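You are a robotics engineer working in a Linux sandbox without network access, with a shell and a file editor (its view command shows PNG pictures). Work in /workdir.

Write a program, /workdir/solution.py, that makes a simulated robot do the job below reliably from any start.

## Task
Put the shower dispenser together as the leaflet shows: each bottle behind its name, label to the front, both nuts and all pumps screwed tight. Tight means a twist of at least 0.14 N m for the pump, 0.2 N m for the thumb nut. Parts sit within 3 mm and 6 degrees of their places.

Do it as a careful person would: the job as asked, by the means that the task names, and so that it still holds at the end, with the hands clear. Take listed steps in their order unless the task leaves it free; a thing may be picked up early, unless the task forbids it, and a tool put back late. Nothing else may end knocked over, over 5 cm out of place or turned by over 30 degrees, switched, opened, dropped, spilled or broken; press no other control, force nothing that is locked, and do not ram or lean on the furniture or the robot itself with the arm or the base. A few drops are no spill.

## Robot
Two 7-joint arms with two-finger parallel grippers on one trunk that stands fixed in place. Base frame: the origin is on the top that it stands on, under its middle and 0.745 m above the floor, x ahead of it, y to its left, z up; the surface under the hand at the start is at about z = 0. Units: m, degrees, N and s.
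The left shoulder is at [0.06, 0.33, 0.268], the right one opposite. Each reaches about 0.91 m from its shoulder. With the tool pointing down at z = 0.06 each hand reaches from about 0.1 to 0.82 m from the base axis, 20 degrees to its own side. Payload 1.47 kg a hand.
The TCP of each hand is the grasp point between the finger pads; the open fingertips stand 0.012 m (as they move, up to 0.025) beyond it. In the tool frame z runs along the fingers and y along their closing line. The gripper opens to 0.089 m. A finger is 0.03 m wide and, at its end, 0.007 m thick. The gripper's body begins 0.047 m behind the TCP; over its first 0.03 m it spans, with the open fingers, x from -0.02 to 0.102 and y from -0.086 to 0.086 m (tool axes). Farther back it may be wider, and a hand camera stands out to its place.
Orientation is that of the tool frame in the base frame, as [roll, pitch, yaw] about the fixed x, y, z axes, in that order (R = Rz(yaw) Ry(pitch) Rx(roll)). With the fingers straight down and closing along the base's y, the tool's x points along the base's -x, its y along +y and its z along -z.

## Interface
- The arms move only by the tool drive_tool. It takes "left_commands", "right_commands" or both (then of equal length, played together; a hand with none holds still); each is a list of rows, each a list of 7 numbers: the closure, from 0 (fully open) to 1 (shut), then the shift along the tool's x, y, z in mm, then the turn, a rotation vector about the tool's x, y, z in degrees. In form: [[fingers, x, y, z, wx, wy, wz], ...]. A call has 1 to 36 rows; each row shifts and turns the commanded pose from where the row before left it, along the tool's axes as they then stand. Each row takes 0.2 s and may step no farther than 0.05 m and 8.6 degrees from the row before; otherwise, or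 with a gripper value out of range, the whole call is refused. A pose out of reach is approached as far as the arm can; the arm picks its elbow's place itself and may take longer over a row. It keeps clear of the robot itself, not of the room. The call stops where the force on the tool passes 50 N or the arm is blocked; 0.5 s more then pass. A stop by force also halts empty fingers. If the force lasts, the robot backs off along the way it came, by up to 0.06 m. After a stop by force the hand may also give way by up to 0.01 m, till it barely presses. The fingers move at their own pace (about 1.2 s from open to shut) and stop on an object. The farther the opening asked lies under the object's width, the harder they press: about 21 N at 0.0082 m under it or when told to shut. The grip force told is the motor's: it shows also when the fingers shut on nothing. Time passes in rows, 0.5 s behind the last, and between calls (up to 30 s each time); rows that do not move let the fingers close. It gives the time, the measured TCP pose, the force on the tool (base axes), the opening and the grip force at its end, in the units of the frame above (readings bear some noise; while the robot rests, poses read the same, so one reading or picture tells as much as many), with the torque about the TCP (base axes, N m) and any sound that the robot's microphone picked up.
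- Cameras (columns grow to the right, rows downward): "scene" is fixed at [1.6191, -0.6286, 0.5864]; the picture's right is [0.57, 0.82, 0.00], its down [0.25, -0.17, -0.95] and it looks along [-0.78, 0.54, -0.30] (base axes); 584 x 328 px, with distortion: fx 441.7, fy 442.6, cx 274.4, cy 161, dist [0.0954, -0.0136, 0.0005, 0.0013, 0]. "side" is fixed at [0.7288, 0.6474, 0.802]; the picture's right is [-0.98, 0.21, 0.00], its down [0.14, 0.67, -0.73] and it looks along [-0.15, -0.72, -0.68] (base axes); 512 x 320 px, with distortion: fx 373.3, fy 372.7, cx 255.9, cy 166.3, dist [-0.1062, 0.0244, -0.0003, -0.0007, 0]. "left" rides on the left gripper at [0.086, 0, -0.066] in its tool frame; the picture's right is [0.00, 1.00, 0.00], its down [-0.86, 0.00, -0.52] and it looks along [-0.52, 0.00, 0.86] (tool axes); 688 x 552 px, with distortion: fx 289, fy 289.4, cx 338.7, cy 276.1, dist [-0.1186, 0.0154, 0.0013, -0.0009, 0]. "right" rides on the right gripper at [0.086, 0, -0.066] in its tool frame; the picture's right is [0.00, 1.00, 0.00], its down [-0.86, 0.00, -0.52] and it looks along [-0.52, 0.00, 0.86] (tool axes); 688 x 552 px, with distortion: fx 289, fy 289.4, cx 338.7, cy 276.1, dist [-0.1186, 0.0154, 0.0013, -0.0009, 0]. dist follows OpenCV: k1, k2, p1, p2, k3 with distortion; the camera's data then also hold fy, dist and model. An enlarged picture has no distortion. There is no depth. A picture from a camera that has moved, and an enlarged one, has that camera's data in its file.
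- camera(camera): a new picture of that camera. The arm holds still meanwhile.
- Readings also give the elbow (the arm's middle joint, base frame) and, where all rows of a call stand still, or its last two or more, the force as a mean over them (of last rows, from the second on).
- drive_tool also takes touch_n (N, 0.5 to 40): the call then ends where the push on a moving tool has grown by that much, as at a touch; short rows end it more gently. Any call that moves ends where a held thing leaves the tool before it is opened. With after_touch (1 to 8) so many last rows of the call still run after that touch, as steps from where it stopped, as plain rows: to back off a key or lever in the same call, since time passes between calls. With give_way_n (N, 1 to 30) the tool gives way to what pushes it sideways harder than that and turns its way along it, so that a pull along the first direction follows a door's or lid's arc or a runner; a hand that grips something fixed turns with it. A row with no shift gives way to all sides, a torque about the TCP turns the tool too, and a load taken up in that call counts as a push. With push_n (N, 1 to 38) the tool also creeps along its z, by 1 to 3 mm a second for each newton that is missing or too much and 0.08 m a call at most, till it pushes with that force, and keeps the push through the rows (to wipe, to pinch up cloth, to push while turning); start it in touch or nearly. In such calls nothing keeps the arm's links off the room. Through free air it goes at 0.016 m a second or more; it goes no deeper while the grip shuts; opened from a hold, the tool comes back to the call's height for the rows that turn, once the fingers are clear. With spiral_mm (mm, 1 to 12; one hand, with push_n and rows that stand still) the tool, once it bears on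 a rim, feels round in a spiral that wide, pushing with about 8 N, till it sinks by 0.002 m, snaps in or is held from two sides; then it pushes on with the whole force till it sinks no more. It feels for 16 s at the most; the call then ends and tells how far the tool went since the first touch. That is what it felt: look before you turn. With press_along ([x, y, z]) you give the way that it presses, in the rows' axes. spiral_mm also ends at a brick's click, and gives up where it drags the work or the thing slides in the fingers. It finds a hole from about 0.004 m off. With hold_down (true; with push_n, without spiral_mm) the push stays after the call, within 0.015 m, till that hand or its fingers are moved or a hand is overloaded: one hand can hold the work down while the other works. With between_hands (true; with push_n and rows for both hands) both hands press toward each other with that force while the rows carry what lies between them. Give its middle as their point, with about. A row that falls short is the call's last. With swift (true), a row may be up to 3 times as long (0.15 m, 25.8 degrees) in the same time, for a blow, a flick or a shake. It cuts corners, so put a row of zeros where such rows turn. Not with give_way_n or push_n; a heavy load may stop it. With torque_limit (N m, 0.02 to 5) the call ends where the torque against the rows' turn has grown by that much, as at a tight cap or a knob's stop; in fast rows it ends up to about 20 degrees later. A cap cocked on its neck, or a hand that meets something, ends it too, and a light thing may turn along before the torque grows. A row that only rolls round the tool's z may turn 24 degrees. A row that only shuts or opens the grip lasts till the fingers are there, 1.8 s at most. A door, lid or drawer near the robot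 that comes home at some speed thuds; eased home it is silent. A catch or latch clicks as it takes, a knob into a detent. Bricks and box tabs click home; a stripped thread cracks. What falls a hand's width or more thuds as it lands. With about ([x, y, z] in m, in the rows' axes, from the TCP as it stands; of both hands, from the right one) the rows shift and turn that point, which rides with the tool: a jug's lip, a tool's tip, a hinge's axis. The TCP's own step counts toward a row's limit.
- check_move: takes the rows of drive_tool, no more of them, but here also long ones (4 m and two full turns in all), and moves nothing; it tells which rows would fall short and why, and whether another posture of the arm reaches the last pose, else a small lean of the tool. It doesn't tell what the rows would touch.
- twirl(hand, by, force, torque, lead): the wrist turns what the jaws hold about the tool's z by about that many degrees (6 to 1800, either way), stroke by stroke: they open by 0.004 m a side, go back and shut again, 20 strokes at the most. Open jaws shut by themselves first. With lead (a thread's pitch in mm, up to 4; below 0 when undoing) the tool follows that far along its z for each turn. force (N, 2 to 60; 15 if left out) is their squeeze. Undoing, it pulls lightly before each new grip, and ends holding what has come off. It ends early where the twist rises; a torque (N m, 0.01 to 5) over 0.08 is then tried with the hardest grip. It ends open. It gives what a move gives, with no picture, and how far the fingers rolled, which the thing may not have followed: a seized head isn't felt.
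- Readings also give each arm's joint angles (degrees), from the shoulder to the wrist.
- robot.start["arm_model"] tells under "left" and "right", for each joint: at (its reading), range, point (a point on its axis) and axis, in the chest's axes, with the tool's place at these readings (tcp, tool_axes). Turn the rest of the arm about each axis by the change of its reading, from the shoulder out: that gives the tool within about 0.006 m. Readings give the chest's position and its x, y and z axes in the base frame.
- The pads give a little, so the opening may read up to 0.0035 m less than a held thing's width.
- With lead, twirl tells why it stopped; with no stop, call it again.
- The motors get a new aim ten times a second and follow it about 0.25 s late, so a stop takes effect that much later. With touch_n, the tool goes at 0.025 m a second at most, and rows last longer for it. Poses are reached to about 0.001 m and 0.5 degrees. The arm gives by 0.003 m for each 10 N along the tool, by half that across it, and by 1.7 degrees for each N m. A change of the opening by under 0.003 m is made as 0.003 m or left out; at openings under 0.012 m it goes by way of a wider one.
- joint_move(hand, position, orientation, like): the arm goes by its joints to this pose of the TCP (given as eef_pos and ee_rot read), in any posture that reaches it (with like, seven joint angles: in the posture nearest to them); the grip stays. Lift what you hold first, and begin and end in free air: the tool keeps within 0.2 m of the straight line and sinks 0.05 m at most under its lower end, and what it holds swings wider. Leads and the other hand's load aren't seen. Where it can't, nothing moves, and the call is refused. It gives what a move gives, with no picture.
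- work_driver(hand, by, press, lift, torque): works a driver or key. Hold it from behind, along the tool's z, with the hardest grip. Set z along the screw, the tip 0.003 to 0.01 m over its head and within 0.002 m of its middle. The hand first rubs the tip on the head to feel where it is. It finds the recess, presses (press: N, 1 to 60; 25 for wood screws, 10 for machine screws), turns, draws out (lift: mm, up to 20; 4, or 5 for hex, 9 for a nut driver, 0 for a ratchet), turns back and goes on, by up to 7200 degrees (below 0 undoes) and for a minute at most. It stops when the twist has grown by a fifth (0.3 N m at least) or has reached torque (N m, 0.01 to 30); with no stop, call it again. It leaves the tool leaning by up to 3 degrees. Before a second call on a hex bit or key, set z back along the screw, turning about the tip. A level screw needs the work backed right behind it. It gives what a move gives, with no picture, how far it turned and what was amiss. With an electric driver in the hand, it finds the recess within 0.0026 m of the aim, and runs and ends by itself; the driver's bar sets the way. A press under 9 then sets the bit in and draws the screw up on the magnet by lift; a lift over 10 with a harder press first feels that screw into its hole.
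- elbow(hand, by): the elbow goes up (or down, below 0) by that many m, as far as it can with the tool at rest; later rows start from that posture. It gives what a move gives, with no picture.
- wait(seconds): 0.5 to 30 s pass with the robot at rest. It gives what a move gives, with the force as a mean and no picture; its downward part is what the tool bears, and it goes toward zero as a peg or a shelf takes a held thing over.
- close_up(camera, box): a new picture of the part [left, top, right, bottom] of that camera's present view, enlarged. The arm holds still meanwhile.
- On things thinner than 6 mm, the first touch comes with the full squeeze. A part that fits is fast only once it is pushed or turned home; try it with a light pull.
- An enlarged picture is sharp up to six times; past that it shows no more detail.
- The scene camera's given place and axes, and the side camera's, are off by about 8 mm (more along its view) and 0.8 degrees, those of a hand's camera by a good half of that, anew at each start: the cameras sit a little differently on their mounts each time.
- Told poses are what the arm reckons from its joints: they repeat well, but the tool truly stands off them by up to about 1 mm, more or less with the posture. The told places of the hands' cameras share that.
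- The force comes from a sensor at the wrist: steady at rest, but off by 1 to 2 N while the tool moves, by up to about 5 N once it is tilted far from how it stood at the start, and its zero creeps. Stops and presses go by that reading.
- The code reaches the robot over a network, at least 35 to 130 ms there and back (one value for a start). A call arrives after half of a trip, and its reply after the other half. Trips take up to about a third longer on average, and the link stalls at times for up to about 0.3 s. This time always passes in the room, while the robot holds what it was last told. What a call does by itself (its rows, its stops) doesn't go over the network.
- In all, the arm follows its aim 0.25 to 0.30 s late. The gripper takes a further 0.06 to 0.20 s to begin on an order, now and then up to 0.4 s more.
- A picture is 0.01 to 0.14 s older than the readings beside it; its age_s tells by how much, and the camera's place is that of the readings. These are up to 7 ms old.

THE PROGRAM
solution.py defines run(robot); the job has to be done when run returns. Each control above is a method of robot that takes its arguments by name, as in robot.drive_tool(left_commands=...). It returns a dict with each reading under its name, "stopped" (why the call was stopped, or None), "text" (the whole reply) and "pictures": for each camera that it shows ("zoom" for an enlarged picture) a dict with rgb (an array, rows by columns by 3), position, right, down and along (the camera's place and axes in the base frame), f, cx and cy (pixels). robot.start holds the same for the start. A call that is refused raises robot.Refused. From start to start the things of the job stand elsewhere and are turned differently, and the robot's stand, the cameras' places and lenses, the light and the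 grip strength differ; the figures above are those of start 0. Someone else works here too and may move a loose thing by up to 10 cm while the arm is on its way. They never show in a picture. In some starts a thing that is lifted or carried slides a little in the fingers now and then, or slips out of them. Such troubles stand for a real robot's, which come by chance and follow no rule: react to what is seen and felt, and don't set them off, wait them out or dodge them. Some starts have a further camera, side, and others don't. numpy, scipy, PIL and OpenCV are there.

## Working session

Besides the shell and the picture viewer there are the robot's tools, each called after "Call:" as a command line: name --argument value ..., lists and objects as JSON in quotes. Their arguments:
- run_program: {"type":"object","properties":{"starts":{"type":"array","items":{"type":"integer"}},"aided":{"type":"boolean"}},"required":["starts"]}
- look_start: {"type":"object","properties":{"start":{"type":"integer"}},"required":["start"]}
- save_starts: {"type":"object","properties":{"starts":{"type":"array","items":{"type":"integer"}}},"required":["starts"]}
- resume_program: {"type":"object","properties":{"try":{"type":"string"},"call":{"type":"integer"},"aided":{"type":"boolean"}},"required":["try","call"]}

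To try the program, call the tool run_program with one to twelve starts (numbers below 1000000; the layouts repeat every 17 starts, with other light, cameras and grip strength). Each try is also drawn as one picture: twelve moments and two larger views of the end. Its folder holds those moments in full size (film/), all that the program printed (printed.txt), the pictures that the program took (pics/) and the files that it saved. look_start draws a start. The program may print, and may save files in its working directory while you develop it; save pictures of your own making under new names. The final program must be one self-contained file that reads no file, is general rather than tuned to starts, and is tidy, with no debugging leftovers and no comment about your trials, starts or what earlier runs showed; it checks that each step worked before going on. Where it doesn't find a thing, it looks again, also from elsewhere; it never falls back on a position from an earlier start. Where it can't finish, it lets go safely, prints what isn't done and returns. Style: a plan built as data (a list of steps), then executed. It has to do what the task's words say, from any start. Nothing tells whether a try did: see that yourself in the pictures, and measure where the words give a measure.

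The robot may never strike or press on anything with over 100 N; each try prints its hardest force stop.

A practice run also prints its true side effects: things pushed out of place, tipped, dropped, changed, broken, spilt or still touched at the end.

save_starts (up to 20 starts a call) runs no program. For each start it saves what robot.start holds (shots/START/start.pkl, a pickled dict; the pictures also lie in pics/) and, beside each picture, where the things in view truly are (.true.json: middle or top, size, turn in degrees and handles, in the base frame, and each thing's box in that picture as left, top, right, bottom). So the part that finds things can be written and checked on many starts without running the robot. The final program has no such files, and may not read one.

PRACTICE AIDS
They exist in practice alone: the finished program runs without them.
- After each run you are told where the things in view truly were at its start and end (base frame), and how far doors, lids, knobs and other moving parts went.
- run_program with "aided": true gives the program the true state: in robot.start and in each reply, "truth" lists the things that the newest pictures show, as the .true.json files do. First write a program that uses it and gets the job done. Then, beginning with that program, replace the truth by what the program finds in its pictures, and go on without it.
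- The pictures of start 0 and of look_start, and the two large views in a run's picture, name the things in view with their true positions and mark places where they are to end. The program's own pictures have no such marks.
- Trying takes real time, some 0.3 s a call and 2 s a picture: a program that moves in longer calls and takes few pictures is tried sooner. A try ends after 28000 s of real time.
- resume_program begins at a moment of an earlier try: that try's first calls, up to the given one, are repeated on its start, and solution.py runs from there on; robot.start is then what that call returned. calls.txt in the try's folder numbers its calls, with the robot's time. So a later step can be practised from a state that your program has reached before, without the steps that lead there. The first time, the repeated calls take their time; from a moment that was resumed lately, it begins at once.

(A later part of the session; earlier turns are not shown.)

```bash
cd /workdir && cat src/g_job.py
```

```text
# ---------------------------------------------------------------- the job

STROKE = 270


class Job:
    def __init__(self, robot):
        self.link = Link(robot)
        self.bench = Bench()
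        self.hands = Hands(self.link, self.bench)
        self.views = [View(robot.start["pictures"][arm.name], arm) for arm in self.hands.arms
                      if arm.name in robot.start["pictures"]]
        self.overviews = cycle([(0.45, 0.0), (0.45, -0.25), (0.45, 0.25)])

    def find_holder(self):
        """Find the holder, and let both cameras learn their true places from it."""
        bench = self.bench
        views, self.views = self.views or self.hands.look_around(next(self.overviews)), []
        for view in views:
            view.lens.board = Lens().board * np.percentile(view.rgb[view.clear > 0], 65) / 125
            view.renew()
        bench.holder.frame = bench.spot_holder(views)
        if bench.holder.frame is None:
            raise Setback("the holder is not in sight")
        views = []
        for arm in self.hands.arms:
            centre = bench.holder.frame[:3, 3] + (0, 0.07 * arm.side, 0)
            views += self.hands.look_around(centre, arm, back=0.02, stagger=0.06)
        if not bench.calibrate(views):
            raise Setback("the holder and its name plates are not seen clearly")
        bench.note_fixtures(views)
        self.views = views

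    def find_parts(self):
        bench = self.bench
        for part in bench.parts.values():
            part.frame = None
        for names, side in ((PUMPS, 1), (BOTTLES, -1)):
            group = [bench.parts[name] for name in names]
            hints = [part.frame for part in group if bench.find(part, self.views)]
            spots = [hint[:3, 3] for hint in hints]
            views = self.hands.look_around(np.mean(spots or [apply(bench.holder.frame, (0, 0.25 * side, 0))], axis=0))
            self.views += views
            bench.align(self.views)
            for part in group:
                part.frame = None
            for part in group:
                bench.find(part, views, hints)
        for part in bench.parts.values():
            if part.frame is None and not bench.find(part, self.views):
                self.search(part)
            elif part.kind == "bottle":
                self.find_label(part, self.views)
        bench.settle(self.views)

    def find_label(self, bottle, views):
        """Look at the faces of a standing bottle that are in doubt, until it is clear which one bears the label."""
        for _ in range(4):
            if self.bench.turn_to_label(bottle, views):
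                return
            views = views + self.hands.look_at_front(bottle.frame, (0.11, 0, 0.27), (0, 20, 35))
        raise Setback(f"the label of the {bottle.name} is not to be found")

    def search(self, part):
        """Look for a part round where it was last, then over the whole board; returns the wide views that show it."""
        bench, hands = self.bench, self.hands
        if part.frame is not None:
            bench.lose(part)
        hints, looks = [], [(hands.look_around, apply(bench.holder.frame, (0.05, y, 0))) for y in (0, -0.25, 0.25)]
        if part.kind == "nut" and bench.rack.frame is not None:
            looks.insert(0, (hands.look_under, bench.rack.frame[:3, 3]))
        if part.last_seen is not None:
            hints = [part.last_seen, bench.goal(part)]
            looks.insert(0, (hands.look_around, part.last_seen[:3, 3]))
        for look, centre in looks:
            views = look(centre)
            if not bench.find(part, views, hints, any_rest=True):
                continue
            zoom = ZOOMS[part.kind]
            if zoom > 1 or norm((heart(part) - centre)[:2]) > 0.06:
                closer = (hands.look_under(heart(part), zoom) if bench.under_rack(part)
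                          else hands.look_around(heart(part), back=0.1, zoom=zoom))
                if not bench.find(part, closer, [part.frame], any_rest=True, sure=0.95):
                    continue
                views += closer if zoom == 1 else []
            if part.kind == "bottle" and not fallen(part):
                try:
                    self.find_label(part, views)
                except Setback:
                    bench.lose(part)
                    raise
            return views
        raise Setback(f"the {part.name} is not to be found")

    def push_out(self, nut):
        """Borrow the nearest pump, and push a nut that no finger reaches out from under the rack with its tube."""
        bench, hands = self.bench, self.hands
        pump = min((bench.parts[name] for name in PUMPS), key=lambda pump: norm(pump.home[:3, 3] - heart(nut)))
        if pump.frame is None:
            self.search(pump)
        grasp = hands.best_grasp(pump, bench.pushing_places(pump, nut))
        if not grasp:
            raise Setback(f"no hand can bring a tube under the rack to {nut.name}")
        hands.take(grasp)
        hands.push_with_tube()
        hands.set_aside(pump.home)
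        self.search(pump)

    def grasp_for_goal(self, part):
        """A grasp that takes the part to its goal. If it is hemmed in or has fallen, it is first shifted or stood up."""
        bench, hands = self.bench, self.hands
        for _ in range(7):
            grasp = hands.best_grasp(part, bench.next_places(part))
            awkward = not grasp or (grasp.cost > EASY and (fallen(part) or len(hands.failed_picks) > 1))
            shift = awkward and hands.shifting_grasp(part, grasp.cost - 2 if grasp else np.inf)
            if grasp and not shift and not fallen(part):
                return grasp
            grasp = shift or grasp
            if grasp:
                hands.take(grasp)
                hands.set_aside(grasp.goal)
            else:
                hands.leeway = min(hands.leeway + 0.003, 0.006)
                if not bench.under_rack(part):
                    break
                self.push_out(part)
            self.search(part)
        bench.lose(part)
        raise Setback(f"no hand can get the {part.name} to its place")

    def fit_part(self, name):
        """Bring a part to its place: a bottle into its pocket, the bar, a nut or a pump onto its thread."""
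        bench, hands, part = self.bench, self.hands, self.bench.parts[name]
        if bench.holder_in_doubt:
            bench.regain_holder(hands.look_around(bench.holder.frame[:3, 3]))
        if part.frame is None:
            for other in bench.disturbed(part, self.search(part)):
                self.search(other)
        if not bench.in_place(part):
            grasp, part.screwed = self.grasp_for_goal(part), 0.0
            hands.take(grasp)
            hands.carry()
            self.seat(grasp)
            hands.release()
            self.check(part, grasp.arm, bench.in_place)
        bench.fitted.add(part)

    def seat(self, grasp):
        """Line the load up with its place, by sight, and set it down there."""
        bench, hands, part = self.bench, self.hands, grasp.part
        turn = pose(turn=(0, 0, heading(inverse(bench.goal(part)) @ grasp.goal)))
        for _ in range(3):
            bench.follow_holder([hands.look_at_load()])
            grasp.goal = bench.goal(part) @ turn
            if part.kind == "pump":
                if grasp.arm.position[2] - grasp.place[2, 3] > TUBE_LENGTH:
                    hands.thread_tube(0.04)
                bench.follow_neck(part, hands.look_at_load())
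                grasp.goal = bench.goal(part)
            if hands.lower():
                return
            grasp.arm.move(raised(grasp.arm.aim, 0.025), speed=0.08)
        raise Setback(f"the {part.name} does not go down on its seat")

    def check(self, part, arm, as_it_should):
        """Look at a part from just above it and, if that leaves a doubt, from all sides."""
        bench, view = self.bench, arm.look()
        bench.follow_holder([view])
        spread = (0.003, 0.003, 0.002, 0, 0, 0 if part.kind == "nut" else 3)
        if bench.recheck(part, [view], spread) < 0.5 or not as_it_should(part):
            self.search(part)
        if not as_it_should(part):
            raise Setback(f"the {part.name} does not sit as it should")

    def screw(self, name):
        """Turn a nut or a pump down its thread, stroke by stroke, and tighten it."""
        part = self.bench.parts[name]
        self.fit_part(name)
        thread, arm = THREADS[part.kind], self.hands.nearest(part.frame[:3, 3])
        self.hover(arm, part)
        if self.bench.recheck(part, [arm.look()], (0.002, 0.002, 0.0003, 0, 0, 3 * (part.kind == "pump"))) < 0.4:
            self.search(part)
            self.fit_part(name)
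            self.hover(arm, part)
        snug = False
        while part.screwed < thread.travel + 400:
            room = self.grip_for_stroke(arm, part)
            if not snug:
                fast = int(np.clip(thread.travel - 60 - part.screwed, 0, room) // 18)
                snug = self.twist(arm, part, [18] * fast + [4] * int((room - 18 * fast) // 4), torque_limit=0.12)
            elif self.tighten(arm, part):
                break
            else:
                snug = False
        else:
            raise Setback(f"{name} does not come tight")
        arm.grip(HANDLES[part.kind].width + 0.012)
        arm.move(raised(arm.aim, 0.06))
        self.check(part, arm, self.bench.screwed_down)
        self.bench.fitted.add(part)

    def hover(self, arm, part):
        self.hands.use(arm)
        arm.set_opening(HANDLES[part.kind].width + 0.012)
        self.hands.travel(arm, raised(self.stroke_start(arm, part)[0], 0.055))

    def stroke_start(self, arm, part):
        """The grip on a threaded part that has the wrist far back and spares a nozzle, and its yaw."""
        yaw = arm.azimuth(part.frame[:3, 3]) + STROKE / 2
        if part.kind == "pump":
            yaw = min(yaw, heading(part.frame) + 15 + 180 * np.floor((yaw + 15 - heading(part.frame)) / 180))
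        return upright(part.frame[:3, 3], 0) @ hold_of(part.kind, yaw), yaw

    def grip_for_stroke(self, arm, part):
        """Take a fresh grip on a threaded part; gives the turn that the wrist then has room for."""
        width, (tool, yaw) = HANDLES[part.kind].width, self.stroke_start(arm, part)
        hovering = arm.position[2] - tool[2, 3] > 0.02
        if not hovering:
            arm.grip(width + 0.012)
        if part.kind == "nut" and not hovering:
            arm.move(tool, brisk=True)
        else:
            arm.move(raised(arm.aim, 0 if hovering else 0.042), raised(tool, 0.042), brisk=True)
            if arm.approach(tool, touch=5):
                raise Setback(f"the fingers met something beside {part.name}")
        arm.grip()
        if abs(arm.opening - width) > 0.005:
            self.bench.lose(part)
            raise Setback(f"the fingers did not close on {part.name}")
        return yaw - arm.azimuth(part.frame[:3, 3]) + STROKE / 2

    def twist(self, arm, part, steps, **options):
        """Turn the gripped part clockwise, following its thread down; tells whether the twist stopped that."""
        thread, yaw = THREADS[part.kind], arm.yaw
        left = max(0, thread.travel - part.screwed)
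        sinking = np.diff(np.minimum(np.cumsum([0, *steps]), left)) / 360 * thread.pitch
        stopped = arm.drive([np.array([0, 0, down, 0, 0, step]) for down, step in zip(sinking, steps)], **options)
        turn = yaw - arm.yaw
        part.frame = part.frame @ pose((0, 0, -min(turn, left) / 360 * thread.pitch), (0, 0, -turn))
        part.screwed += turn
        return stopped is not None

    def tighten(self, arm, part):
        """Turn slowly until the full twist is felt, and tell whether it was. The wrist swings back a little
        where it stops, so it then pulls on; the fingers slip before that can do harm."""
        thread, idle = THREADS[part.kind], arm.read("moment")[2]
        if not self.twist(arm, part, [1.5] * 36, torque_limit=thread.twist):
            return False
        for pull in (thread.last_pull, 6, 6, 6):
            self.twist(arm, part, [3] * (pull // 3))
            if arm.read("moment")[2] - idle > thread.twist + 0.045:
                break
        return True

    def inspect(self):
        """Look the finished work over: the bottles from the front, where the bar does not hide them, the rest all round."""
        bench, hands, amiss = self.bench, self.hands, []
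        around = hands.look_around(bench.holder.frame[:3, 3], back=0.04)
        front = hands.look_at_front(bench.holder.frame, (0.22, 0, 0.3), (0, 20, -20)) or around
        bench.follow_holder(around)
        for part in bench.parts.values():
            match = bench.recheck(part, front if part.kind == "bottle" else around, (0.003, 0.003, 0.002, 0, 0, 3))
            if match < 0.35 or not (bench.screwed_down if part.kind in THREADS else bench.in_place)(part):
                amiss.append(part.name)
        if amiss:
            raise Setback("not seen in place: " + ", ".join(amiss))

    def clear_hands(self):
        for arm in self.hands.arms:
            self.hands.park(arm)


PLAN = [("find the holder", Job.find_holder), ("find the parts", Job.find_parts)]
PLAN += [(f"stand the {name} behind its name", Job.fit_part, name) for name in BOTTLES]
PLAN += [("lay the locking bar over the necks", Job.fit_part, "locking bar")]
PLAN += [step for name in NUTS + PUMPS
         for step in ((f"set {name} on its thread", Job.fit_part, name), (f"screw {name} tight", Job.screw, name))]
PLAN += [("look the work over", Job.inspect), ("clear the hands", Job.clear_hands)]
ATTEMPTS = 12

# A fit that has no edges or no views to go by ends in a ValueError.
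TROUBLES = (Setback, ValueError)


def carry_out(job, title, action, *arguments):
    """Try a step until it works; tells whether it did."""
    for _ in range(ATTEMPTS):
        try:
            action(job, *arguments)
            return True
        except TROUBLES as trouble:
            print(f"{title}: {trouble}")
        with suppress(*TROUBLES):
            job.hands.let_go()
    return False


def run(robot):
    job = Job(robot)
    for number, step in enumerate(PLAN):
        if not carry_out(job, *step):
            with suppress(*TROUBLES):
                job.clear_hands()
            print("Not done:", "; ".join(step[0] for step in PLAN[number:]))
            return
    print("The dispenser is put together.")
```

```bash
cd /workdir && cat src/e_bench.py
```

```text
# ---------------------------------------------------------------- where everything is

BOTTLES = {"shampoo bottle": "orange", "shower gel bottle": "green", "hand soap bottle": "blue"}
NUTS = ("thumb nut 1", "thumb nut 2")
PUMPS = ("pump 1", "pump 2", "pump 3")

LEVEL = (0.01, 0.01, 0.0005, 0, 0, 8)
STANDING = (0.01, 0.01, 0.003, 0, 0, 8)
FREE = (0.01, 0.01, 0.01, 8, 8, 8)
ON_MOUNT = (0.005, 0.005, 0.005, 0.5, 0.5, 0.5)
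RECKONED = (0.001, 0.001, 0, 0, 0, 0)
IN_FINGERS = (0.0015, 0.0015, 0.006, 1.5, 1.5, 1.5)

LYING = (0.01, 0.01, 0.002, 2, 2, 8)
SETTLED = (0.002, 0.002, 0.0005, 1, 1, 3)
ZOOMS = {"bottle": 1, "bar": 1, "nut": 3, "pump": 2}


def yaws(step, span=360, spin=0, tip=0):
    """Rotation vectors of a part that is spun about its axis, tipped over, and turned to each yaw."""
    angles = [(yaw, tip, spin) for yaw in range(0, span, step)]
    return Rotation.from_euler("ZYZ", angles, degrees=True).as_rotvec(degrees=True)


# The ways in which each kind comes to rest, the proper one first: its heart's height over the board, and its turns.
NUT_TIPS = {0: 0.009, 180: 0.007, 90: NUT_RADIUS, 42: 0.0114}
RESTS = {
    "bottle": [(0.06, yaws(15, 90)), (BOTTLE_HALF, yaws(15, tip=90))],
    "bar": [(BAR_REST + 0.005, yaws(5, 180)), (0.005, yaws(5, 180))],
    "nut": [(height, yaws(30 if tip % 180 else 360, tip=tip)) for tip, height in NUT_TIPS.items()],
    "pump": [(RACK_TOP + 0.015, yaws(20)), (0.016, yaws(20, spin=60, tip=90)), (0.016, yaws(20, spin=-60, tip=90))],
}


def upside_down(height):
    return pose((0, 0, height), (180, 0, 0))


def heart(part):
    return apply(part.frame, HEARTS[part.kind])


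def fallen(part):
    return part.kind != "bar" and tilt(part.frame) > 25


def overturned(part):
    return part.kind == "nut" and tilt(part.frame) > 135


def nut_on_end(part):
    return part.kind == "nut" and abs(part.frame[2, 2]) > 0.9


def underside(kind, frame):
    """The height of a part's lowest point."""
    tube_end = [ring(TUBE_RADIUS, -TUBE_LENGTH)] * (kind == "pump")
    return apply(frame, np.vstack(SHAPES[kind].pieces + tube_end))[:, 2].min()


def resting(kind, frame):
    """A pose of the same attitude that has the part's heart over the origin and its lowest point at its height."""
    return pose(-np.r_[apply(frame, HEARTS[kind])[:2], underside(kind, frame)]) @ frame


def freedom_of(part):
    """How a fit may move a part that is taken to be at rest."""
    if part.kind == "nut" and abs(underside("nut", part.frame) - BOARD_TOP) < 0.001:
        return LEVEL
    return LYING if tilt(part.frame) > 2 else STANDING


def cameras_of(views):
    """What a fit may change in the places of the cameras that took these views."""
    return {body: spread for view in views for body, spread in ((view.lens, ON_MOUNT), (view.offset, RECKONED))}


def nut_at_rest(frame):
    """The nearest pose in which a nut can lie on the board."""
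    tip = min(NUT_TIPS, key=lambda tip: abs(tip - tilt(frame)))
    spot = np.r_[apply(frame, HEARTS["nut"])[:2], BOARD_TOP]
    return upright(spot, bearing(frame[:3, 2])) @ resting("nut", pose(turn=(0, tip, 0)))


def push_from(frame):
    """The level shift that takes the tube of a pump in this pose right through under the rack."""
    return pose(frame[:3, 2] * (-0.068, -0.068, 0))


def turn_to_nozzle(pump, views):
    """Spin a pump's frame to where the views show something narrow and black stand out from its body."""
    spins, shown = poses(np.zeros(3), yaws(5)), 0
    probes = at_each(spins, pairs(np.linspace(0.018, 0.03, 4), (0,), 0.035))
    for view in views:
        eye, pixels = apply(inverse(pump.frame), view.frame[:3, 3]), view.pixels(apply(pump.frame, probes))
        aside = (pixels[:, -1:] - pixels[:, :1]) @ [[0, 1], [-1, 0]]
        aside *= 0.008 * view.focal / norm(eye) / (np.linalg.norm(aside, axis=2, keepdims=True) + 1e-9)
        left, middle, right = (sample(view.map(pump.colour), pixels + side * aside) for side in (-1, 0, 1))
        seen = ~PUMP_BODY.blocks(eye, probes.reshape(-1, 3), 9).reshape(middle.shape) * sample(view.clear, pixels)
        shown += seen * (np.clip(middle - np.maximum(left, right), 0, 0.3) + 0.2 * np.clip(middle - 0.45, -0.15, 0.2))
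    pump.frame = pump.frame @ spins[np.argmax(shown.sum(axis=1))]


class Bench:
    """What is known of the holder and the parts; a part that is lost has no frame."""

    def __init__(self):
        self.holder = Part("holder", "holder", "black")
        self.rack = Part("rack", "rack", "wood")
        self.parts = {name: Part(name, "bottle", colour) for name, colour in BOTTLES.items()}
        self.parts["locking bar"] = Part("locking bar", "bar", "steel")
        self.parts.update({name: Part(name, "nut", "brass") for name in NUTS})
        self.parts.update({name: Part(name, "pump", "black") for name in PUMPS})
        self.pockets, self.fitted, self.fixtures, self.leaflet = {}, set(), [], []
        self.holder_in_doubt = False

    @property
    def known(self):
        return [part for part in (self.holder, *self.parts.values()) if part.frame is not None]

    @property
    def scene(self):
        return self.known + [self.rack] * (self.rack.frame is not None)

    def obstacles(self, without=None):
        if not self.fixtures:
            return [Box(np.eye(4), (-1, -1, -0.1), (1, 1, 0.27))]
        return self.fixtures + [box for part in self.scene if part is not without for box in solids(part.kind, part.frame)]

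    def spot_holder(self, views):
        """The holder's rough pose, front and back not told apart, or None."""
        spots = pairs(np.arange(0.15, 0.85, 0.015), np.arange(-0.6, 0.6, 0.015), BOARD_TOP + HEARTS["holder"][2])
        best, found = 0.45, None
        for frame in candidates(views, self.holder, spots, yaws(10, 180), (0.008, 0.008, 0, 0, 0, 5), 4):
            for view in views:
                trial = replace(self.holder, frame=frame)
                match = fit([view], {trial: LEVEL}, reaches=(10, 8, 5, 3))[trial]
                match *= in_sight(view, apply(trial.frame, PROBES["holder"][0]), []).mean()
                if match > best:
                    best, found = match, trial.frame
        return found

    def calibrate(self, views):
        """Learn each camera's colours and true place from the holder, and read its name plates."""
        board = apply(self.holder.frame, pairs((-0.075, -0.065, 0.065, 0.08, 0.095), np.linspace(-0.13, 0.13, 27), 0))
        for lens in {view.lens for view in views}:
            lens.board = np.median(np.vstack([sample(view.rgb, view.pixels(board))[in_sight(view, board, [])]
                                              for view in views if view.lens is lens] + [lens.board]), axis=0)
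        return self.align(views) > 0.7 and self.read_plates(views)

    def align(self, views):
        """Fit the holder and the cameras to the views together; gives the share of its edges that match."""
        for reaches in ((12, 8, 5), (4, 3, 2, 2)):
            match = fit(views, {self.holder: LEVEL, **cameras_of(views)}, reaches=reaches)
            for view in views:
                view.renew()
        return match[self.holder]

    def read_plates(self, views):
        """The name plates mark the holder's front, and each has the colour of its bottle."""
        readings = []
        for frame in (self.holder.frame, self.holder.frame @ pose(turn=(0, 0, 180))):
            facing = [view for view in views if apply(inverse(frame), view.frame[:3, 3])[0] > 0.06]
            plates = [apply(frame, block((0.0315, y - 0.024, 0.018), (0.0315, y + 0.024, 0.026), 0.004)) for y in POCKET_YS]
            for names in permutations(BOTTLES) if facing else ():
                shown = [max(sample(view.map(BOTTLES[name]), view.pixels(plate)).mean() for view in facing)
                         for name, plate in zip(names, plates)]
                readings.append((np.mean(shown), frame, names))
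        shown, frame, names = max(readings, key=lambda reading: reading[0], default=(-1, None, None))
        if shown < 0.1:
            return False
        self.holder.frame, self.pockets = frame, dict(zip(names, POCKET_YS))
        return True

    def note_fixtures(self, views):
        """The table, the board and the leaflet. Unless that is seen standing, all behind the board counts as taken."""
        frame, leaflet = self.holder.frame, Part("leaflet", "leaflet", "pale")
        spots = pairs(np.arange(0.1, 0.8, 0.02), np.arange(-0.5, 0.5, 0.02), 0.118)
        for leaflet.frame in candidates(views, leaflet, spots, yaws(10, tip=-LEAFLET_LEAN), (0.015, 0.015, 0, 0, 0, 4), 3):
            if fit(views, {leaflet: LEVEL}, [self.holder], reaches=(20, 12, 8, 5, 3))[leaflet] > 0.72:
                self.leaflet = solids("leaflet", leaflet.frame)
                break
        self.fixtures = [Box(frame, (-1, -1, -0.1), (1, 1, -BOARD_TOP)), Box(frame, (-0.1, -0.36, -0.1), (0.19, 0.36, 0))]
        self.fixtures += self.leaflet or [Box(frame, (-0.5, -0.27, 0), (x, 0.4, z)) for x, z in ((-0.125, 0.2), (-0.19, 0.28))]

    def spots(self, part, heights):
        """Places where the part's heart may be, away from other things of its colour."""
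        step = 0.012 if part.kind == "bottle" else 0.006
        grid = np.meshgrid(np.arange(-0.2, 0.28, step), np.arange(-0.5, 0.5, step), heights)
        spots = apply(self.holder.frame, np.stack(grid, axis=-1).reshape(-1, 3))
        for other in self.known:
            if other is not part and other.colour == part.colour:
                for box in solids(other.kind, other.frame):
                    spots = spots[box.distance(spots) > 0.01]
        return spots

    def best_fit(self, part, views, frames, sure, spread=None):
        """Fit the part from each of the poses; gives how well the best one does, and where it ends."""
        best = (0, None)
        for frame in frames:
            trial = replace(part, frame=frame)
            if part.kind == "bar" and tilt(frame) > 90:
                trial.frame = frame @ upside_down(BAR_THICK)
            if part.kind == "bottle":
                self.turn_to_label(trial, views)
            freedom = {trial: spread or freedom_of(trial)}
            if part.kind == "pump":
                fit(views, freedom, self.scene, reaches=(8, 5))
                turn_to_nozzle(trial, views)
            score = fit(views, freedom, self.scene)[trial]
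            if score > sure - 0.5 and not any(other.kind == part.kind and norm(heart(other) - heart(trial)) < 0.015
                                              for other in self.known):
                best = max(best, (score + likeness(views, trial, trial.frame[None], self.scene)[0], trial.frame),
                           key=lambda result: result[0])
        return best

    def find(self, part, views, hints=(), any_rest=False, sure=1.05):
        """Search the views for a part that stands or, if allowed for, has fallen; tells whether it was found."""
        part.frame, frames = None, list(hints)
        if not views:
            return False
        spread = (0.005, 0.005, 0, 0, 0, 3 if part.kind == "bar" else 10)
        for height, turns in RESTS[part.kind][:None if any_rest else 1]:
            frames += candidates(views, part, self.spots(part, height), turns, spread, 3 if any_rest else 6)
        score, frame = self.best_fit(part, views, frames, sure)
        if any_rest:
            frames = [frame] * (frame is not None)
            if score < 1.5:
                spots, turns = self.spots(part, np.arange(0, 0.16, 0.008)), Rotation.random(500, random_state=0)
                frames += candidates(views, part, spots, turns.as_rotvec(degrees=True), (0.005,) * 3 + (12,) * 3, 8)
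            askew = self.best_fit(part, views, frames, sure, FREE)
            if part.kind == "nut" and askew[0] and -0.004 < underside("nut", askew[1]) - BOARD_TOP < 0.009:
                askew = self.best_fit(part, views, [nut_at_rest(askew[1])], sure)
            if askew[0] > score + 0.05:
                score, frame = askew
        part.frame = frame if score > sure else None
        return score > sure

    def turn_to_label(self, bottle, views):
        """Turn a bottle's frame to the face that bears the label; tells whether that face is sure."""
        faces, marks = [bottle.frame @ pose(turn=(0, 0, angle)) for angle in (0, 90, 180, 270)], []
        others = [other for other in self.known if other.name != bottle.name]
        for face in faces:
            label = apply(face, block((BOTTLE_HALF, -0.012, 0.045), (BOTTLE_HALF, 0.012, 0.075), 0.008))
            total, weight = 0, 0
            for view in views:
                way, seen = view.frame[:3, 3] - label.mean(axis=0), in_sight(view, label, others)
                slant = way @ face[:3, 0] / norm(way)
                if slant > 0.22 and seen.mean() > 0.5:
                    pale, own = (sample(view.map(colour), view.pixels(label[seen])) for colour in ("pale", bottle.colour))
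                    total, weight = total + np.median(pale - own) * slant ** 2, weight + slant ** 2
            marks.append(total / weight if weight else np.nan)
        second, first = np.argsort(np.nan_to_num(marks, nan=0.3))[-2:]
        bottle.frame = faces[first]
        return marks[first] > 0.5 or (np.isnan(marks[first]) and marks[second] < 0.1)

    def settle(self, views):
        """Fit the cameras and everything found to all the views at once, and note where the parts are kept."""
        spreads = {part: LEVEL if part.kind != "pump" else STANDING for part in self.known}
        fit(views, {**spreads, **cameras_of(views)}, self.known, reaches=(3, 2, 2))
        for names, axis in ((NUTS, 1), (PUMPS, 0)):
            frames = sorted((self.parts[name].frame for name in names),
                            key=lambda frame: (inverse(self.holder.frame) @ frame)[axis, 3])
            for name, frame in zip(names, frames):
                self.parts[name].frame = frame
        for part in self.parts.values():
            part.home = part.frame
        first, _, last = (self.parts[name].frame[:3, 3] for name in PUMPS)
        self.rack.frame = upright((first + last) / 2 - UP * RACK_TOP, bearing(last - first) + 90)
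        self.fixtures += solids("bar rest", self.parts["locking bar"].home)

    def lose(self, part, where=None):
        part.last_seen, part.frame = part.frame if where is None else where, None
        self.fitted.discard(part)

    def recheck(self, part, views, spread=None):
        """Fit a part afresh from where it should be; gives the share of its edges that match."""
        trial, others = replace(part), [other for other in self.scene if other is not part]
        match = fit(views, {trial: spread or (LEVEL if tilt(part.frame) < 2 else SETTLED)}, others)[trial]
        part.frame = trial.frame if match > 0.35 else part.frame
        return match

    def disturbed(self, part, views):
        """The loose parts round this one that the views do not show where they were."""
        return [other for other in self.known[1:] if other is not part and other not in self.fitted
                and norm((heart(other) - heart(part))[:2]) < 0.16 and self.recheck(other, views) < 0.4]

    def move_holder(self, frame):
        for part in self.fitted:
            part.frame = frame @ inverse(self.holder.frame) @ part.frame
        self.holder.frame = frame

    def follow_holder(self, views):
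        """Take up a small shift of the holder, as these views see it."""
        trial, parts = replace(self.holder), self.known[1:]
        match = fit(views, {trial: (0.002, 0.002, 0.0003, 0, 0, 0.4)}, parts, reaches=(5, 3, 2))[trial]
        if match > 0.6:
            self.move_holder(trial.frame)
        elif match < 0.45 and sum(len(Edges(view, trial, parts, 2).points) for view in views) > 40:
            self.holder_in_doubt = True
            raise Setback("the holder is not where it was seen")

    def regain_holder(self, views):
        """Find the holder again after it has been moved."""
        for frame in (self.holder.frame, self.spot_holder(views)):
            if frame is None:
                continue
            if abs(wrap(heading(frame) - heading(self.holder.frame))) > 90:
                frame = frame @ pose(turn=(0, 0, 180))
            trial, before = replace(self.holder, frame=frame), self.holder.frame
            self.move_holder(frame)
            self.holder_in_doubt = fit(views, {trial: LEVEL}, self.known[1:])[trial] < 0.65
            self.move_holder(before if self.holder_in_doubt else trial.frame)
            if not self.holder_in_doubt:
                return
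        raise Setback("the holder is not to be found")

    def in_fingers(self, part, view, tool):
        """Fit a held part, which may have slid along the fingers."""
        trials = [replace(part, frame=pose(tool[:3, 2] * slide) @ part.frame)
                  for slide in (0, 0.003, -0.003, 0.006, 0.009, 0.012)]
        matches = [fit([view], {trial: IN_FINGERS}, reaches=(8, 6, 4, 3, 2))[trial] for trial in trials]
        best = int(np.argmax(np.array(matches) - 0.01 * np.arange(len(trials))))
        if matches[best] > 0.45:
            part.frame = trials[best].frame

    def bottle_under(self, pump):
        pocket = POCKET_YS[PUMPS.index(pump.name)]
        return next(self.parts[name] for name, y in self.pockets.items() if y == pocket)

    def follow_neck(self, pump, view):
        """A bottle has some play in its pocket, so see where the neck for this pump is."""
        bottle = self.bottle_under(pump)
        neck = replace(bottle, kind="neck")
        others = [other for other in self.known if other is not bottle]
        if fit([view], {neck: (0.002, 0.002, 0.0005, 0, 0, 0)}, others, reaches=(6, 4, 3, 2))[neck] > 0.5:
            bottle.frame = neck.frame

    def goal(self, part):
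        """Where a part belongs; for a nut or a pump, where it rests on the start of its thread."""
        holder = self.holder.frame
        if part.kind == "bottle":
            return holder @ pose((0, self.pockets[part.name], BASE_TOP))
        if part.kind == "bar":
            return holder @ pose((0, 0, POST_TOP))
        thread = THREADS[part.kind]
        if part.kind == "nut":
            return holder @ pose((0, POST_YS[NUTS.index(part.name)], POST_TOP + BAR_THICK + thread.depth))
        seat = apply(self.bottle_under(part).frame, (0, 0, COLLAR_SEAT + thread.depth))
        return upright(seat, heading(holder) + wrap(thread.travel + 4))

    def in_place(self, part):
        miss = inverse(self.goal(part)) @ part.frame
        depth = THREADS[part.kind].depth if part.kind in THREADS else 0
        turn = wrap(2 * heading(miss)) / 2 if part.kind == "bar" else heading(miss)
        return (norm(miss[:2, 3]) < 0.004 and -depth - 0.003 < miss[2, 3] < 0.003 and tilt(miss) < 5
                and (abs(turn) < 8 or part.kind == "nut" or part.screwed > 0))

    def screwed_down(self, part):
        height = part.frame[2, 3] - self.goal(part)[2, 3] + THREADS[part.kind].depth
        return self.in_place(part) and height < 0.0025

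    def under_rack(self, part):
        if part.kind != "nut" or self.rack.frame is None:
            return False
        x, y, z = apply(inverse(self.rack.frame), heart(part))
        return abs(x) < RACK_HALF + NUT_RADIUS and RACK_ENDS[0] < y < RACK_ENDS[1] and z < RACK_SHELF

    def pushing_places(self, pump, nut):
        """Poses of a nearly level pump whose tube, just outside the rack, points at the nut under it."""
        x, y, _ = apply(inverse(self.rack.frame), heart(nut))
        self.lose(nut)
        boxes, places = self.obstacles(without=pump), []
        for side, slant, spin in product((1, -1), (0, 20, -20, 40, -40), (0, 180)):
            way = (RACK_HALF + 0.008 - side * x) / np.cos(np.radians(slant))
            tip = self.rack.frame @ upright((x, y, 0.009), slant + 90 - 90 * side) @ pose((way, 0, 0), (0, 77, 0))
            start = tip @ upright((0, 0, TUBE_LENGTH), spin)
            points = np.vstack([apply(frame, outline("pump")) for frame in (start, push_from(start) @ start)])
            places += [start] * (clearance(points, boxes) > 0.002)
        return places

    def free_spots(self, part):
        """Bare places on the board, the nearest to the part first."""
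        spots = apply(self.holder.frame, pairs(np.arange(-0.05, 0.16, 0.04), np.arange(-0.32, 0.22, 0.04), 0))
        boxes = self.obstacles(without=part)
        room = np.array(list(product(*[np.linspace(-0.04, 0.04, 5)] * 2, (0.008, 0.015, 0.03, 0.06, 0.1))))
        spots = [spot for spot in spots if clearance(room + spot, boxes) > 0.005]
        return [pose(spot) for spot in sorted(spots, key=lambda spot: norm(spot - heart(part)))]

    def next_places(self, part):
        """Where the part is to go next: to its goal or, if it has fallen, somewhere to stand."""
        if not fallen(part):
            return [self.goal(part)]
        return [self.goal(part), part.home] if part.kind == "pump" else self.free_spots(part)[:3]

    def resting_places(self, part):
        """Poses that have room for the part in the attitude in which it rests now."""
        if part.kind in ("bar", "pump") and not fallen(part):
            return [part.home]
        boxes, places = self.obstacles(without=part), []
        for spot, turn in product(self.free_spots(part), (0,) if nut_on_end(part) else range(0, 360, 30)):
            frame = spot @ pose(turn=(0, 0, turn)) @ resting(part.kind, part.frame)
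            points = apply(frame, outline(part.kind))
            points[:, 2] = np.maximum(points[:, 2], BOARD_TOP + 0.02)
            places += [frame] * (clearance(points, boxes) > 0.012)
        return places
```

```bash
cd /workdir && cat dev_drop.py dev_log.py dev_noscrew.py lg.sh falls.py vh.py t11.py t39.py mont.py; ls runs | tail -12; df -h /workdir | tail -1
```

```text
# ==== dev only: stage falls by opening the fingers on the way
DROP = {"bottle": 0.25, "bar": 0.4, "nut": 0.4, "pump": 0.7}
_carry = Hands.carry; _dropped = set(); _rng = [None]
def _staged(self):
    grasp = self.grasp; arm = grasp.arm
    if _rng[0] is None: _rng[0] = np.random.default_rng(int(abs(arm.link.robot.start["left_eef_pos"][0] * 1e4 + arm.link.robot.start["right_eef_pos"][1] * 1e6)))
    if grasp.part.name in _dropped: return _carry(self)
    _dropped.add(grasp.part.name)
    if _rng[0].random() > DROP[grasp.part.kind]: return _carry(self)
    row = int(_rng[0].integers(2, 10)); calls = [0]; plain = arm.drive
    def drive(rows, **o):
        calls[0] += 1
        if calls[0] != 2: return plain(rows, **o)
        k = min(row, max(0, len(rows) - 3)); wide = float(1 - (HANDLES[grasp.part.kind].width + 0.008) / FULL_OPENING)
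        rows = np.array(rows[:k + 3], float)
        commands = [[1.0 if i < k else wide, *(r[:3] * 1000).tolist(), *r[3:].tolist()] for i, r in enumerate(rows)][-36:]
        arm.run("drive_tool", **{f"{arm.name}_commands": commands})
        del arm.drive
        arm.grip(HANDLES[grasp.part.kind].width + 0.012); arm.grip()
        print("STAGED FALL of", grasp.part.name, np.round(arm.position, 3).tolist())
        return "the held thing left the tool"
    arm.drive = drive
    try: return _carry(self)
    finally: arm.__dict__.pop("drive", None)
Hands.carry = _staged
ATTEMPTS = 7
_carry_out = carry_out
def carry_out(job, title, *a):
    ok = _carry_out(job, title, *a)
    if not ok: print("GAVE UP", title)
    return ok or not title.startswith(("find", "stand", "lay"))


# ==== dev only
import json as _json, traceback as _tb, time as _time, sys as _sys, pickle as _pk
_count = [0]; _truth = [None]; _job = [None]
_act = Link.act
def _callers():
    f = _sys._getframe(2); out = []
    while f:
        if f.f_code.co_name not in ("look", "_logged", "run", "act", "wrapped"): out.append(f.f_code.co_name)
        if len(out) == 2: break
        f = f.f_back
    return "<".join(out)
def _logged(self, control, **arguments):
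    _count[0] += 1
    log = open("log.txt", "a")
    try:
        r = _act(self, control, **arguments)
    except Setback as s:
        print(_count[0], control, "REFUSED", s, file=log); raise
    h = arguments.get("hand") or arguments.get("camera") or ("left" if "left_commands" in arguments else "right")
    if r.get("pictures"):
        tag = _callers(); _truth[0] = r.get("truth")
        b = _job[0].bench
        with open("truth.jsonl", "a") as f:
            f.write(_json.dumps({"call": _count[0], "tag": tag, "cams": list(r["pictures"]), "cam": h, "truth": r.get("truth"),
                "state": {k: v for k, v in self.state.items() if k.startswith(h)},
                "lens": {a.name: [a.lens.frame, a.lens.board, a.offset.frame] for a in _job[0].hands.arms},
                "parts": {p.name: p.frame for p in b.known}, "pockets": b.pockets}, default=lambda o: np.asarray(o).tolist()) + "\n")
        print(_count[0], control, h, tag, file=log)
    elif h + "_eef_pos" in r:
        ex = [x for x in r["text"].split("\n") if not x.startswith(("t:", "left_", "right_", "chest", "left joints", "right joints"))]
        rows = arguments.get(h + "_commands", [])
        opts = {k: (np.round(np.array(v, float), 2).tolist()) for k, v in arguments.items() if not k.endswith("_commands") and k not in ("hand", "position", "orientation", "like")}
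        print(_count[0], "%.0f" % r.get("t", 0), h[0], control[:5], len(rows), opts or "", r[h + "_eef_pos"], r[h + "_ee_rot"], "F", r[h + "_contact_force"], "M", r[h + "_moment"],
              "op", r[h + "_opening"], r[h + "_finger_force"], "j", [round(x) for x in r[h + "_joint angles"]][::2], " | ".join(ex), file=log)
        if "leant" in r["text"] or "thud" in r["text"] or "crack" in r["text"]: print("NOTE", " | ".join(ex)[:150])
    return r
Link.act = _logged
_print = print
def print(*a, **k):
    if "file" not in k:
        _print(*a, file=open("log.txt", "a"))
        a = (f"[{_count[0]}]",) + a
    _print(*a, **k)
def _note(*a): _print("  #", *a, file=open("log.txt", "a"))
def _d(a, b):
    d = inverse(a) @ b; return np.round(np.r_[d[:3, 3] * 1000, turn_of(d)], 1).tolist()
_fit = fit; _last = [None]
def fit(*a, **k):
    r = _fit(*a, **k); _last[0] = {p.name: round(m, 2) for p, m in r.items()}; return r
def _wrap(cls, name, part_of):
    inner = getattr(cls, name)
    def wrapped(self, *a, **k):
        p = part_of(self, a); before = p.frame
        try: r = inner(self, *a, **k)
        except Setback: _note(name, p.name, "SETBACK", _last[0]); raise
        _note(name, p.name, r if r is None or isinstance(r, (bool, np.bool_)) else round(r, 2), _last[0],
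              _d(before, p.frame) if before is not None and p.frame is not None else None if p.frame is None else ("at", _d(self.holder.frame, p.frame)))
        return r
    setattr(cls, name, wrapped)
_wrap(Bench, "recheck", lambda s, a: a[0]); _wrap(Bench, "in_fingers", lambda s, a: a[0]); _wrap(Bench, "find", lambda s, a: a[0])
_wrap(Bench, "follow_holder", lambda s, a: s.holder); _wrap(Bench, "follow_neck", lambda s, a: s.bottle_under(a[0])); _wrap(Bench, "calibrate", lambda s, a: s.holder)
_init = Job.__init__
def _i(self, robot): _job[0] = self; _init(self, robot)
Job.__init__ = _i
def _titled(title, action):
    def go(job, *a):
        _note("STEP", title); action(job, *a)
        if title.startswith("screw"): _note("turned", round(job.bench.parts[a[0]].screwed))
    return go
PLAN = [(s[0], _titled(s[0], s[1]), *s[2:]) for s in PLAN]
_run = run
def run(robot):
    t0 = _time.time()
    try:
        _run(robot)
    except Exception:
        print(_tb.format_exc())
    b = _job[0].bench
    for p in b.known[1:]: _note("end", p.name, _d(b.holder.frame, p.frame))
    print("real time", round(_time.time() - t0), "cpu", round(_time.process_time()), "turned", [round(p.screwed) for p in b.parts.values() if p.screwed])
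PLAN = [s for s in PLAN if s[1] not in (Job.screw, Job.inspect)]
#!/bin/bash
# lg.sh rundir from to
awk -v a=$2 -v b=$3 '{ if ($1 ~ /^[0-9]+$/) n=$1; if (n>=a && n<=b) print }' runs/$1/log.txt | sed 's/; the commanded pose[^|]*//; s/the force on the tool changed by as much as was asked/TOUCH/; s/ hand)/)/' | cut -c1-${4:-330}
import sys,re
for run in sys.argv[1:]:
    print('=====',run); on=False; last=None; n=0
    for l in open(f'runs/{run}/log.txt'):
        l=l.rstrip(); m=re.match(r'(\d+) ',l)
        if m: n=int(m.group(1))
        if 'STAGED' in l or 'left the tool;' in l and m: on=True; cur=None
        if l.startswith('  # STEP'):
            t=l[9:]
            if on and cur is None: cur=t
            elif on and t!=cur: on=False; print('   -> next step at',n)
            continue
        if not on or m or l.startswith('NOTE heard') or 'left the tool' in l: continue
        if 'follow_holder' in l: continue
        l=re.sub(r"\{'[^']*': ([\d.]+)\}",r'\1',l).replace('  # ','').replace(', ',' ').replace('.0 ',' ').replace('-0 ','0 ')
        l=re.sub(r'^(stand|set|lay) [^:]*:','!!',l)
        if l!=last: print(n,l[:130])
        last=l
"""offline harness: loads sources, rebuilds Views and bench state from saved runs (020+)"""
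import re,json,glob,os,sys,types,time,numpy as np,cv2,dd
sys.modules['vhG']=types.ModuleType('vhG'); G=sys.modules['vhG'].__dict__
for f in sorted(glob.glob('/workdir/'+os.environ.get('SRC','src')+'/[a-g]_*.py')): exec(compile(open(f).read(),f,'exec'),G)
globals().update({k:v for k,v in G.items() if not k.startswith('__')})
np.set_printoptions(precision=1,suppress=True,linewidth=200)
def true_frame(t):
    c=np.array(t["centre"],float); yaw=t["yaw"]-90; z=t["foot_top_z"][0]
    if t["name"]=="pump": return upright((c[0],c[1],t["foot_top_z"][1]-PUMP_TOP),yaw)@pose((-0.0077,0,0))
    return upright((c[0],c[1],z),yaw)
class FArm: pass
class Run:
    def __init__(s,run):
        s.name=run; s.L={d['call']:d for d in dd.load(run)}; s._v={}
    def view(s,c):
        if c not in s._v:
            d=s.L[c]; h=d['cam']; a=FArm(); st=d['state']; a.lens=Lens(); a.lens.frame=np.array(d['lens'][h][0]); a.lens.board=np.array(d['lens'][h][1])
            a.offset=Offset(); a.offset.frame=np.array((d['lens'][h]+[np.eye(4)])[2])
            a.tool=a.offset.frame@pose(st[h+'_eef_pos'],Rotation.from_euler('xyz',st[h+'_ee_rot'],degrees=True).as_rotvec(degrees=True)); a.opening=st[h+'_opening']
            pic=dd.pic(d['file']); v=View(pic,a); v.raw=pic['rgb']; v.tool=a.tool; v.d=d; s._v[c]=v
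        return s._v[c]
    def views(s,a,b): return [s.view(c) for c in s.L if a<=c<=b]
    def tagged(s,t): return [c for c,d in s.L.items() if t in d['tag']]
    def bench(s,c):
        d=s.L[c]; b=Bench(); b.pockets=d['pockets']
        for n,f in d['parts'].items(): (b.holder if n=='holder' else b.parts[n]).frame=np.array(f)
        return b
    def truth(s,c,name): return [t for t in s.L[c]['truth'] or [] if t['name'] in name]
def err(f,t):
    d=inverse(t)@f; return np.r_[d[:3,3]*1000,turn_of(d)]
def draw(view,parts,scene=(),scale=2,box=None,reach=3,found=True):
    im=cv2.resize(view.raw[:,:,::-1],None,fx=scale,fy=scale,interpolation=cv2.INTER_CUBIC)
    allp=[]
    for p in parts:
        e=Edges(view,p,scene,reach); allp+=[view.pixels(apply(p.frame,[HEARTS.get(p.kind,(0,0,0))]))[0]]
        for px,n,m,w in zip(e.pixels,e.normals,e.miss,e.weight):
            q=(px+.5)*scale-.5; cv2.circle(im,tuple(int(x) for x in np.round(q*8)),8,(0,255,255),-1,cv2.LINE_AA,3)
            if w>.3 and found:
                q=(px+n*m+.5)*scale-.5; cv2.circle(im,tuple(int(x) for x in np.round(q*8)),6,(0,0,255),-1,cv2.LINE_AA,3)
    if box and len(allp):
        c=np.clip(np.mean(allp,0)*scale,box//2,np.array(im.shape[1::-1])-box//2).astype(int); im=im[c[1]-box//2:c[1]+box//2,c[0]-box//2:c[0]+box//2]
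    return im
"""planner offline: staged fall states from logs"""
from vh import *
import pickle
class Rob:
    start=pickle.load(open('/workdir/shots/0/start.pkl','rb')); Refused=Exception
LE=pickle.load(open('/tmp/le.pkl','rb'))
def true_leaflet(B,s):
    t=LE[s%17][1]
    if not t['tilt'] and not os.environ.get('OLD'):
        B.leaflet=solids('leaflet',upright((*t['centre'][:2],0),t['yaw']-90)@pose((.0965,0,.006),(0,-30,0))); B.fixtures=B.fixtures[:2]+B.leaflet+B.fixtures[4:]
def job_at(R,c):
    J=Job.__new__(Job); J.link=Link(Rob); B=J.bench=R.bench(c); J.hands=Hands(J.link,B)
    B0=R.bench(R.tagged('take')[0]); f=B.holder.frame
    for n,p in B.parts.items(): p.home=B0.parts[n].frame
    B.fixtures=[Box(f,(-1,-1,-.1),(1,1,-BOARD_TOP)),Box(f,(-.1,-.36,-.1),(.19,.36,0)),Box(f,(-.5,-.27,0),(-.125,.4,.2)),Box(f,(-.5,-.27,0),(-.19,.4,.28))]
    true_leaflet(B,int(R.name.split('start')[1].split('_')[0]))
    first,_,last=(B.parts[n].home[:3,3] for n in PUMPS); middle,line=(first+last)/2-UP*RACK_TOP,last-first
    B.rack.frame=upright(middle,bearing(line)+90); B.fixtures+=solids("bar rest",B.parts["locking bar"].home)
    return J
def say(J,p,g):
    if g is None: return 'NONE'
    k=p.frame@g.hold; a=g.arm
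    dirn=lambda t: round(wrap(np.degrees(np.arctan2(t[1,2],t[0,2]))-a.azimuth(t[:3,3])))
    return f"{a.name[0]} cost {g.cost:.1f} goal tilt {tilt(g.goal):.0f} at {(inverse(J.bench.holder.frame)@g.goal)[:2,3]*1000} lean {leant(k):.0f}@{dirn(k)}->{leant(g.place):.0f}@{dirn(g.place)} spare {a.spare_reach(k):.2f} {a.spare_reach(g.place):.2f}"
def chain(J,p,verbose=True):
    H=J.hands
    for i in range(7):
        t0=time.process_time(); g=H.best_grasp(p,J.bench.next_places(p))
        if g and not fallen(p):
            if verbose: print('    final',say(J,p,g))
            return i
        if not g or g.cost>EASY: g=H.shifting_grasp(p,g.cost-2 if g else np.inf) or g
        if verbose: print('   ',say(J,p,g),g and g.width,round(time.process_time()-t0),'s')
        if g is None and H.leeway<.006 and not J.bench.under_rack(p): H.leeway+=.003; continue
        if g is None: return -1
        p.frame=g.goal; H.leeway=0
    return -1
if __name__=='__main__':
  for run,name,c in [('026_start0','hand soap bottle',97),('026_start0','thumb nut 1',151),('026_start0','pump 1',283),('026_start3','shower gel bottle',93),('026_start3','thumb nut 1',158),('026_start3','pump 3',377),('026_start6','pump 2',258),('026_start8','thumb nut 2',186),('026_start8','pump 1',220),('026_start10','shampoo bottle',70),('026_start10','shower gel bottle',136),('026_start10','hand soap bottle',157),('026_start10','thumb nut 1',239)]:
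    R=Run(run); c=min(k for k in R.L if k>=c); J=job_at(R,c); p=J.bench.parts[name]
    print(run,name,(inverse(J.bench.holder.frame)@p.frame)[:3,3]*1000,round(tilt(p.frame))); chain(J,p)
from t11 import *
def picks(J,p,n=8):
    B=J.bench; out=[]
    for (awk,hold,w),arm in product(holds_of(p,True),J.hands.arms):
        pick=p.frame@off_the_floor(p,hold,w); pts=hand_above_tips(w+HANDLES[p.kind].play)
        if leant(pick)>66 or not(arm.reaches(pick) and arm.reaches(raised(pick,.15))): continue
        boxes=J.hands.obstacles(arm,p,True); worst=(.02,)
        for b,u in SHIFT_PATH:
            P=apply(raised(backed(pick,b),u),pts)
            for bx in boxes:
                if clearance(P,[bx])<min(worst[0],.02):
                    d=bx.distance(P); worst=(d.min(),(b,u),(pts[d.argmin()]*1000).round().tolist(),(apply(inverse(B.holder.frame),(bx.low+bx.high)/2)*1000).round().tolist())
        out.append((round(float(worst[0])*1000,1),arm.name[0],round(w*1000),round(awk,1),'yaw',round(wrap(tool_yaw(pick)-heading(B.holder.frame))),tool_lean(pick).round().tolist()[:2],*worst[1:],'fore',round(1000*clearance(arm.forearm_points(pick),boxes))))
    for o in sorted(out,key=lambda o:-o[0])[:n]: print('  ',o)
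if __name__=='__main__':
    R=Run('034_start8'); cs=[c for c in R.L if 135<c<=148 and 'zoom' in R.L[c]['cams']]; J=job_at(R,cs[-1]); p=J.bench.parts[NUTS[1]]
    J.bench.find(p,[R.view(c) for c in cs],[p.frame],True,.95)
    print((inverse(J.bench.holder.frame)@p.frame)[:3]*100,tilt(p.frame)); picks(J,p,8); chain(J,p)
    from mont import mont
    mont([draw(R.view(c),[p],J.bench.scene,2,300) for c in cs],'v/u.png',4)
import sys,cv2,numpy as np
def mont(files,out,cols,scale=1.0,label=True):
    ims=[cv2.imread(f) if isinstance(f,str) else f for f in files]
    ims=[cv2.resize(i,None,fx=scale,fy=scale,interpolation=cv2.INTER_AREA if scale<1 else cv2.INTER_CUBIC) for i in ims]
    h=max(i.shape[0] for i in ims);w=max(i.shape[1] for i in ims)
    rows=(len(ims)+cols-1)//cols
    M=np.zeros((rows*h,cols*w,3),np.uint8)
    for k,i in enumerate(ims):
        i=i.copy()
        if label and isinstance(files[k],str): cv2.putText(i,files[k][-34:],(3,12),0,0.4,(0,255,255),1)
        M[k//cols*h:k//cols*h+i.shape[0],k%cols*w:k%cols*w+i.shape[1]]=i
    cv2.imwrite(out,M)
if __name__=='__main__':
    mont(sys.argv[4:],sys.argv[1],int(sys.argv[2]),float(sys.argv[3]))
049_start131
049_start29
049_start48
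049_start56
050_start38
050_start39
050_start41
050_start42
050_start44
050_start65
050_start74
050_start83
/dev/vda        252G  6.4G   75G   8% /
```

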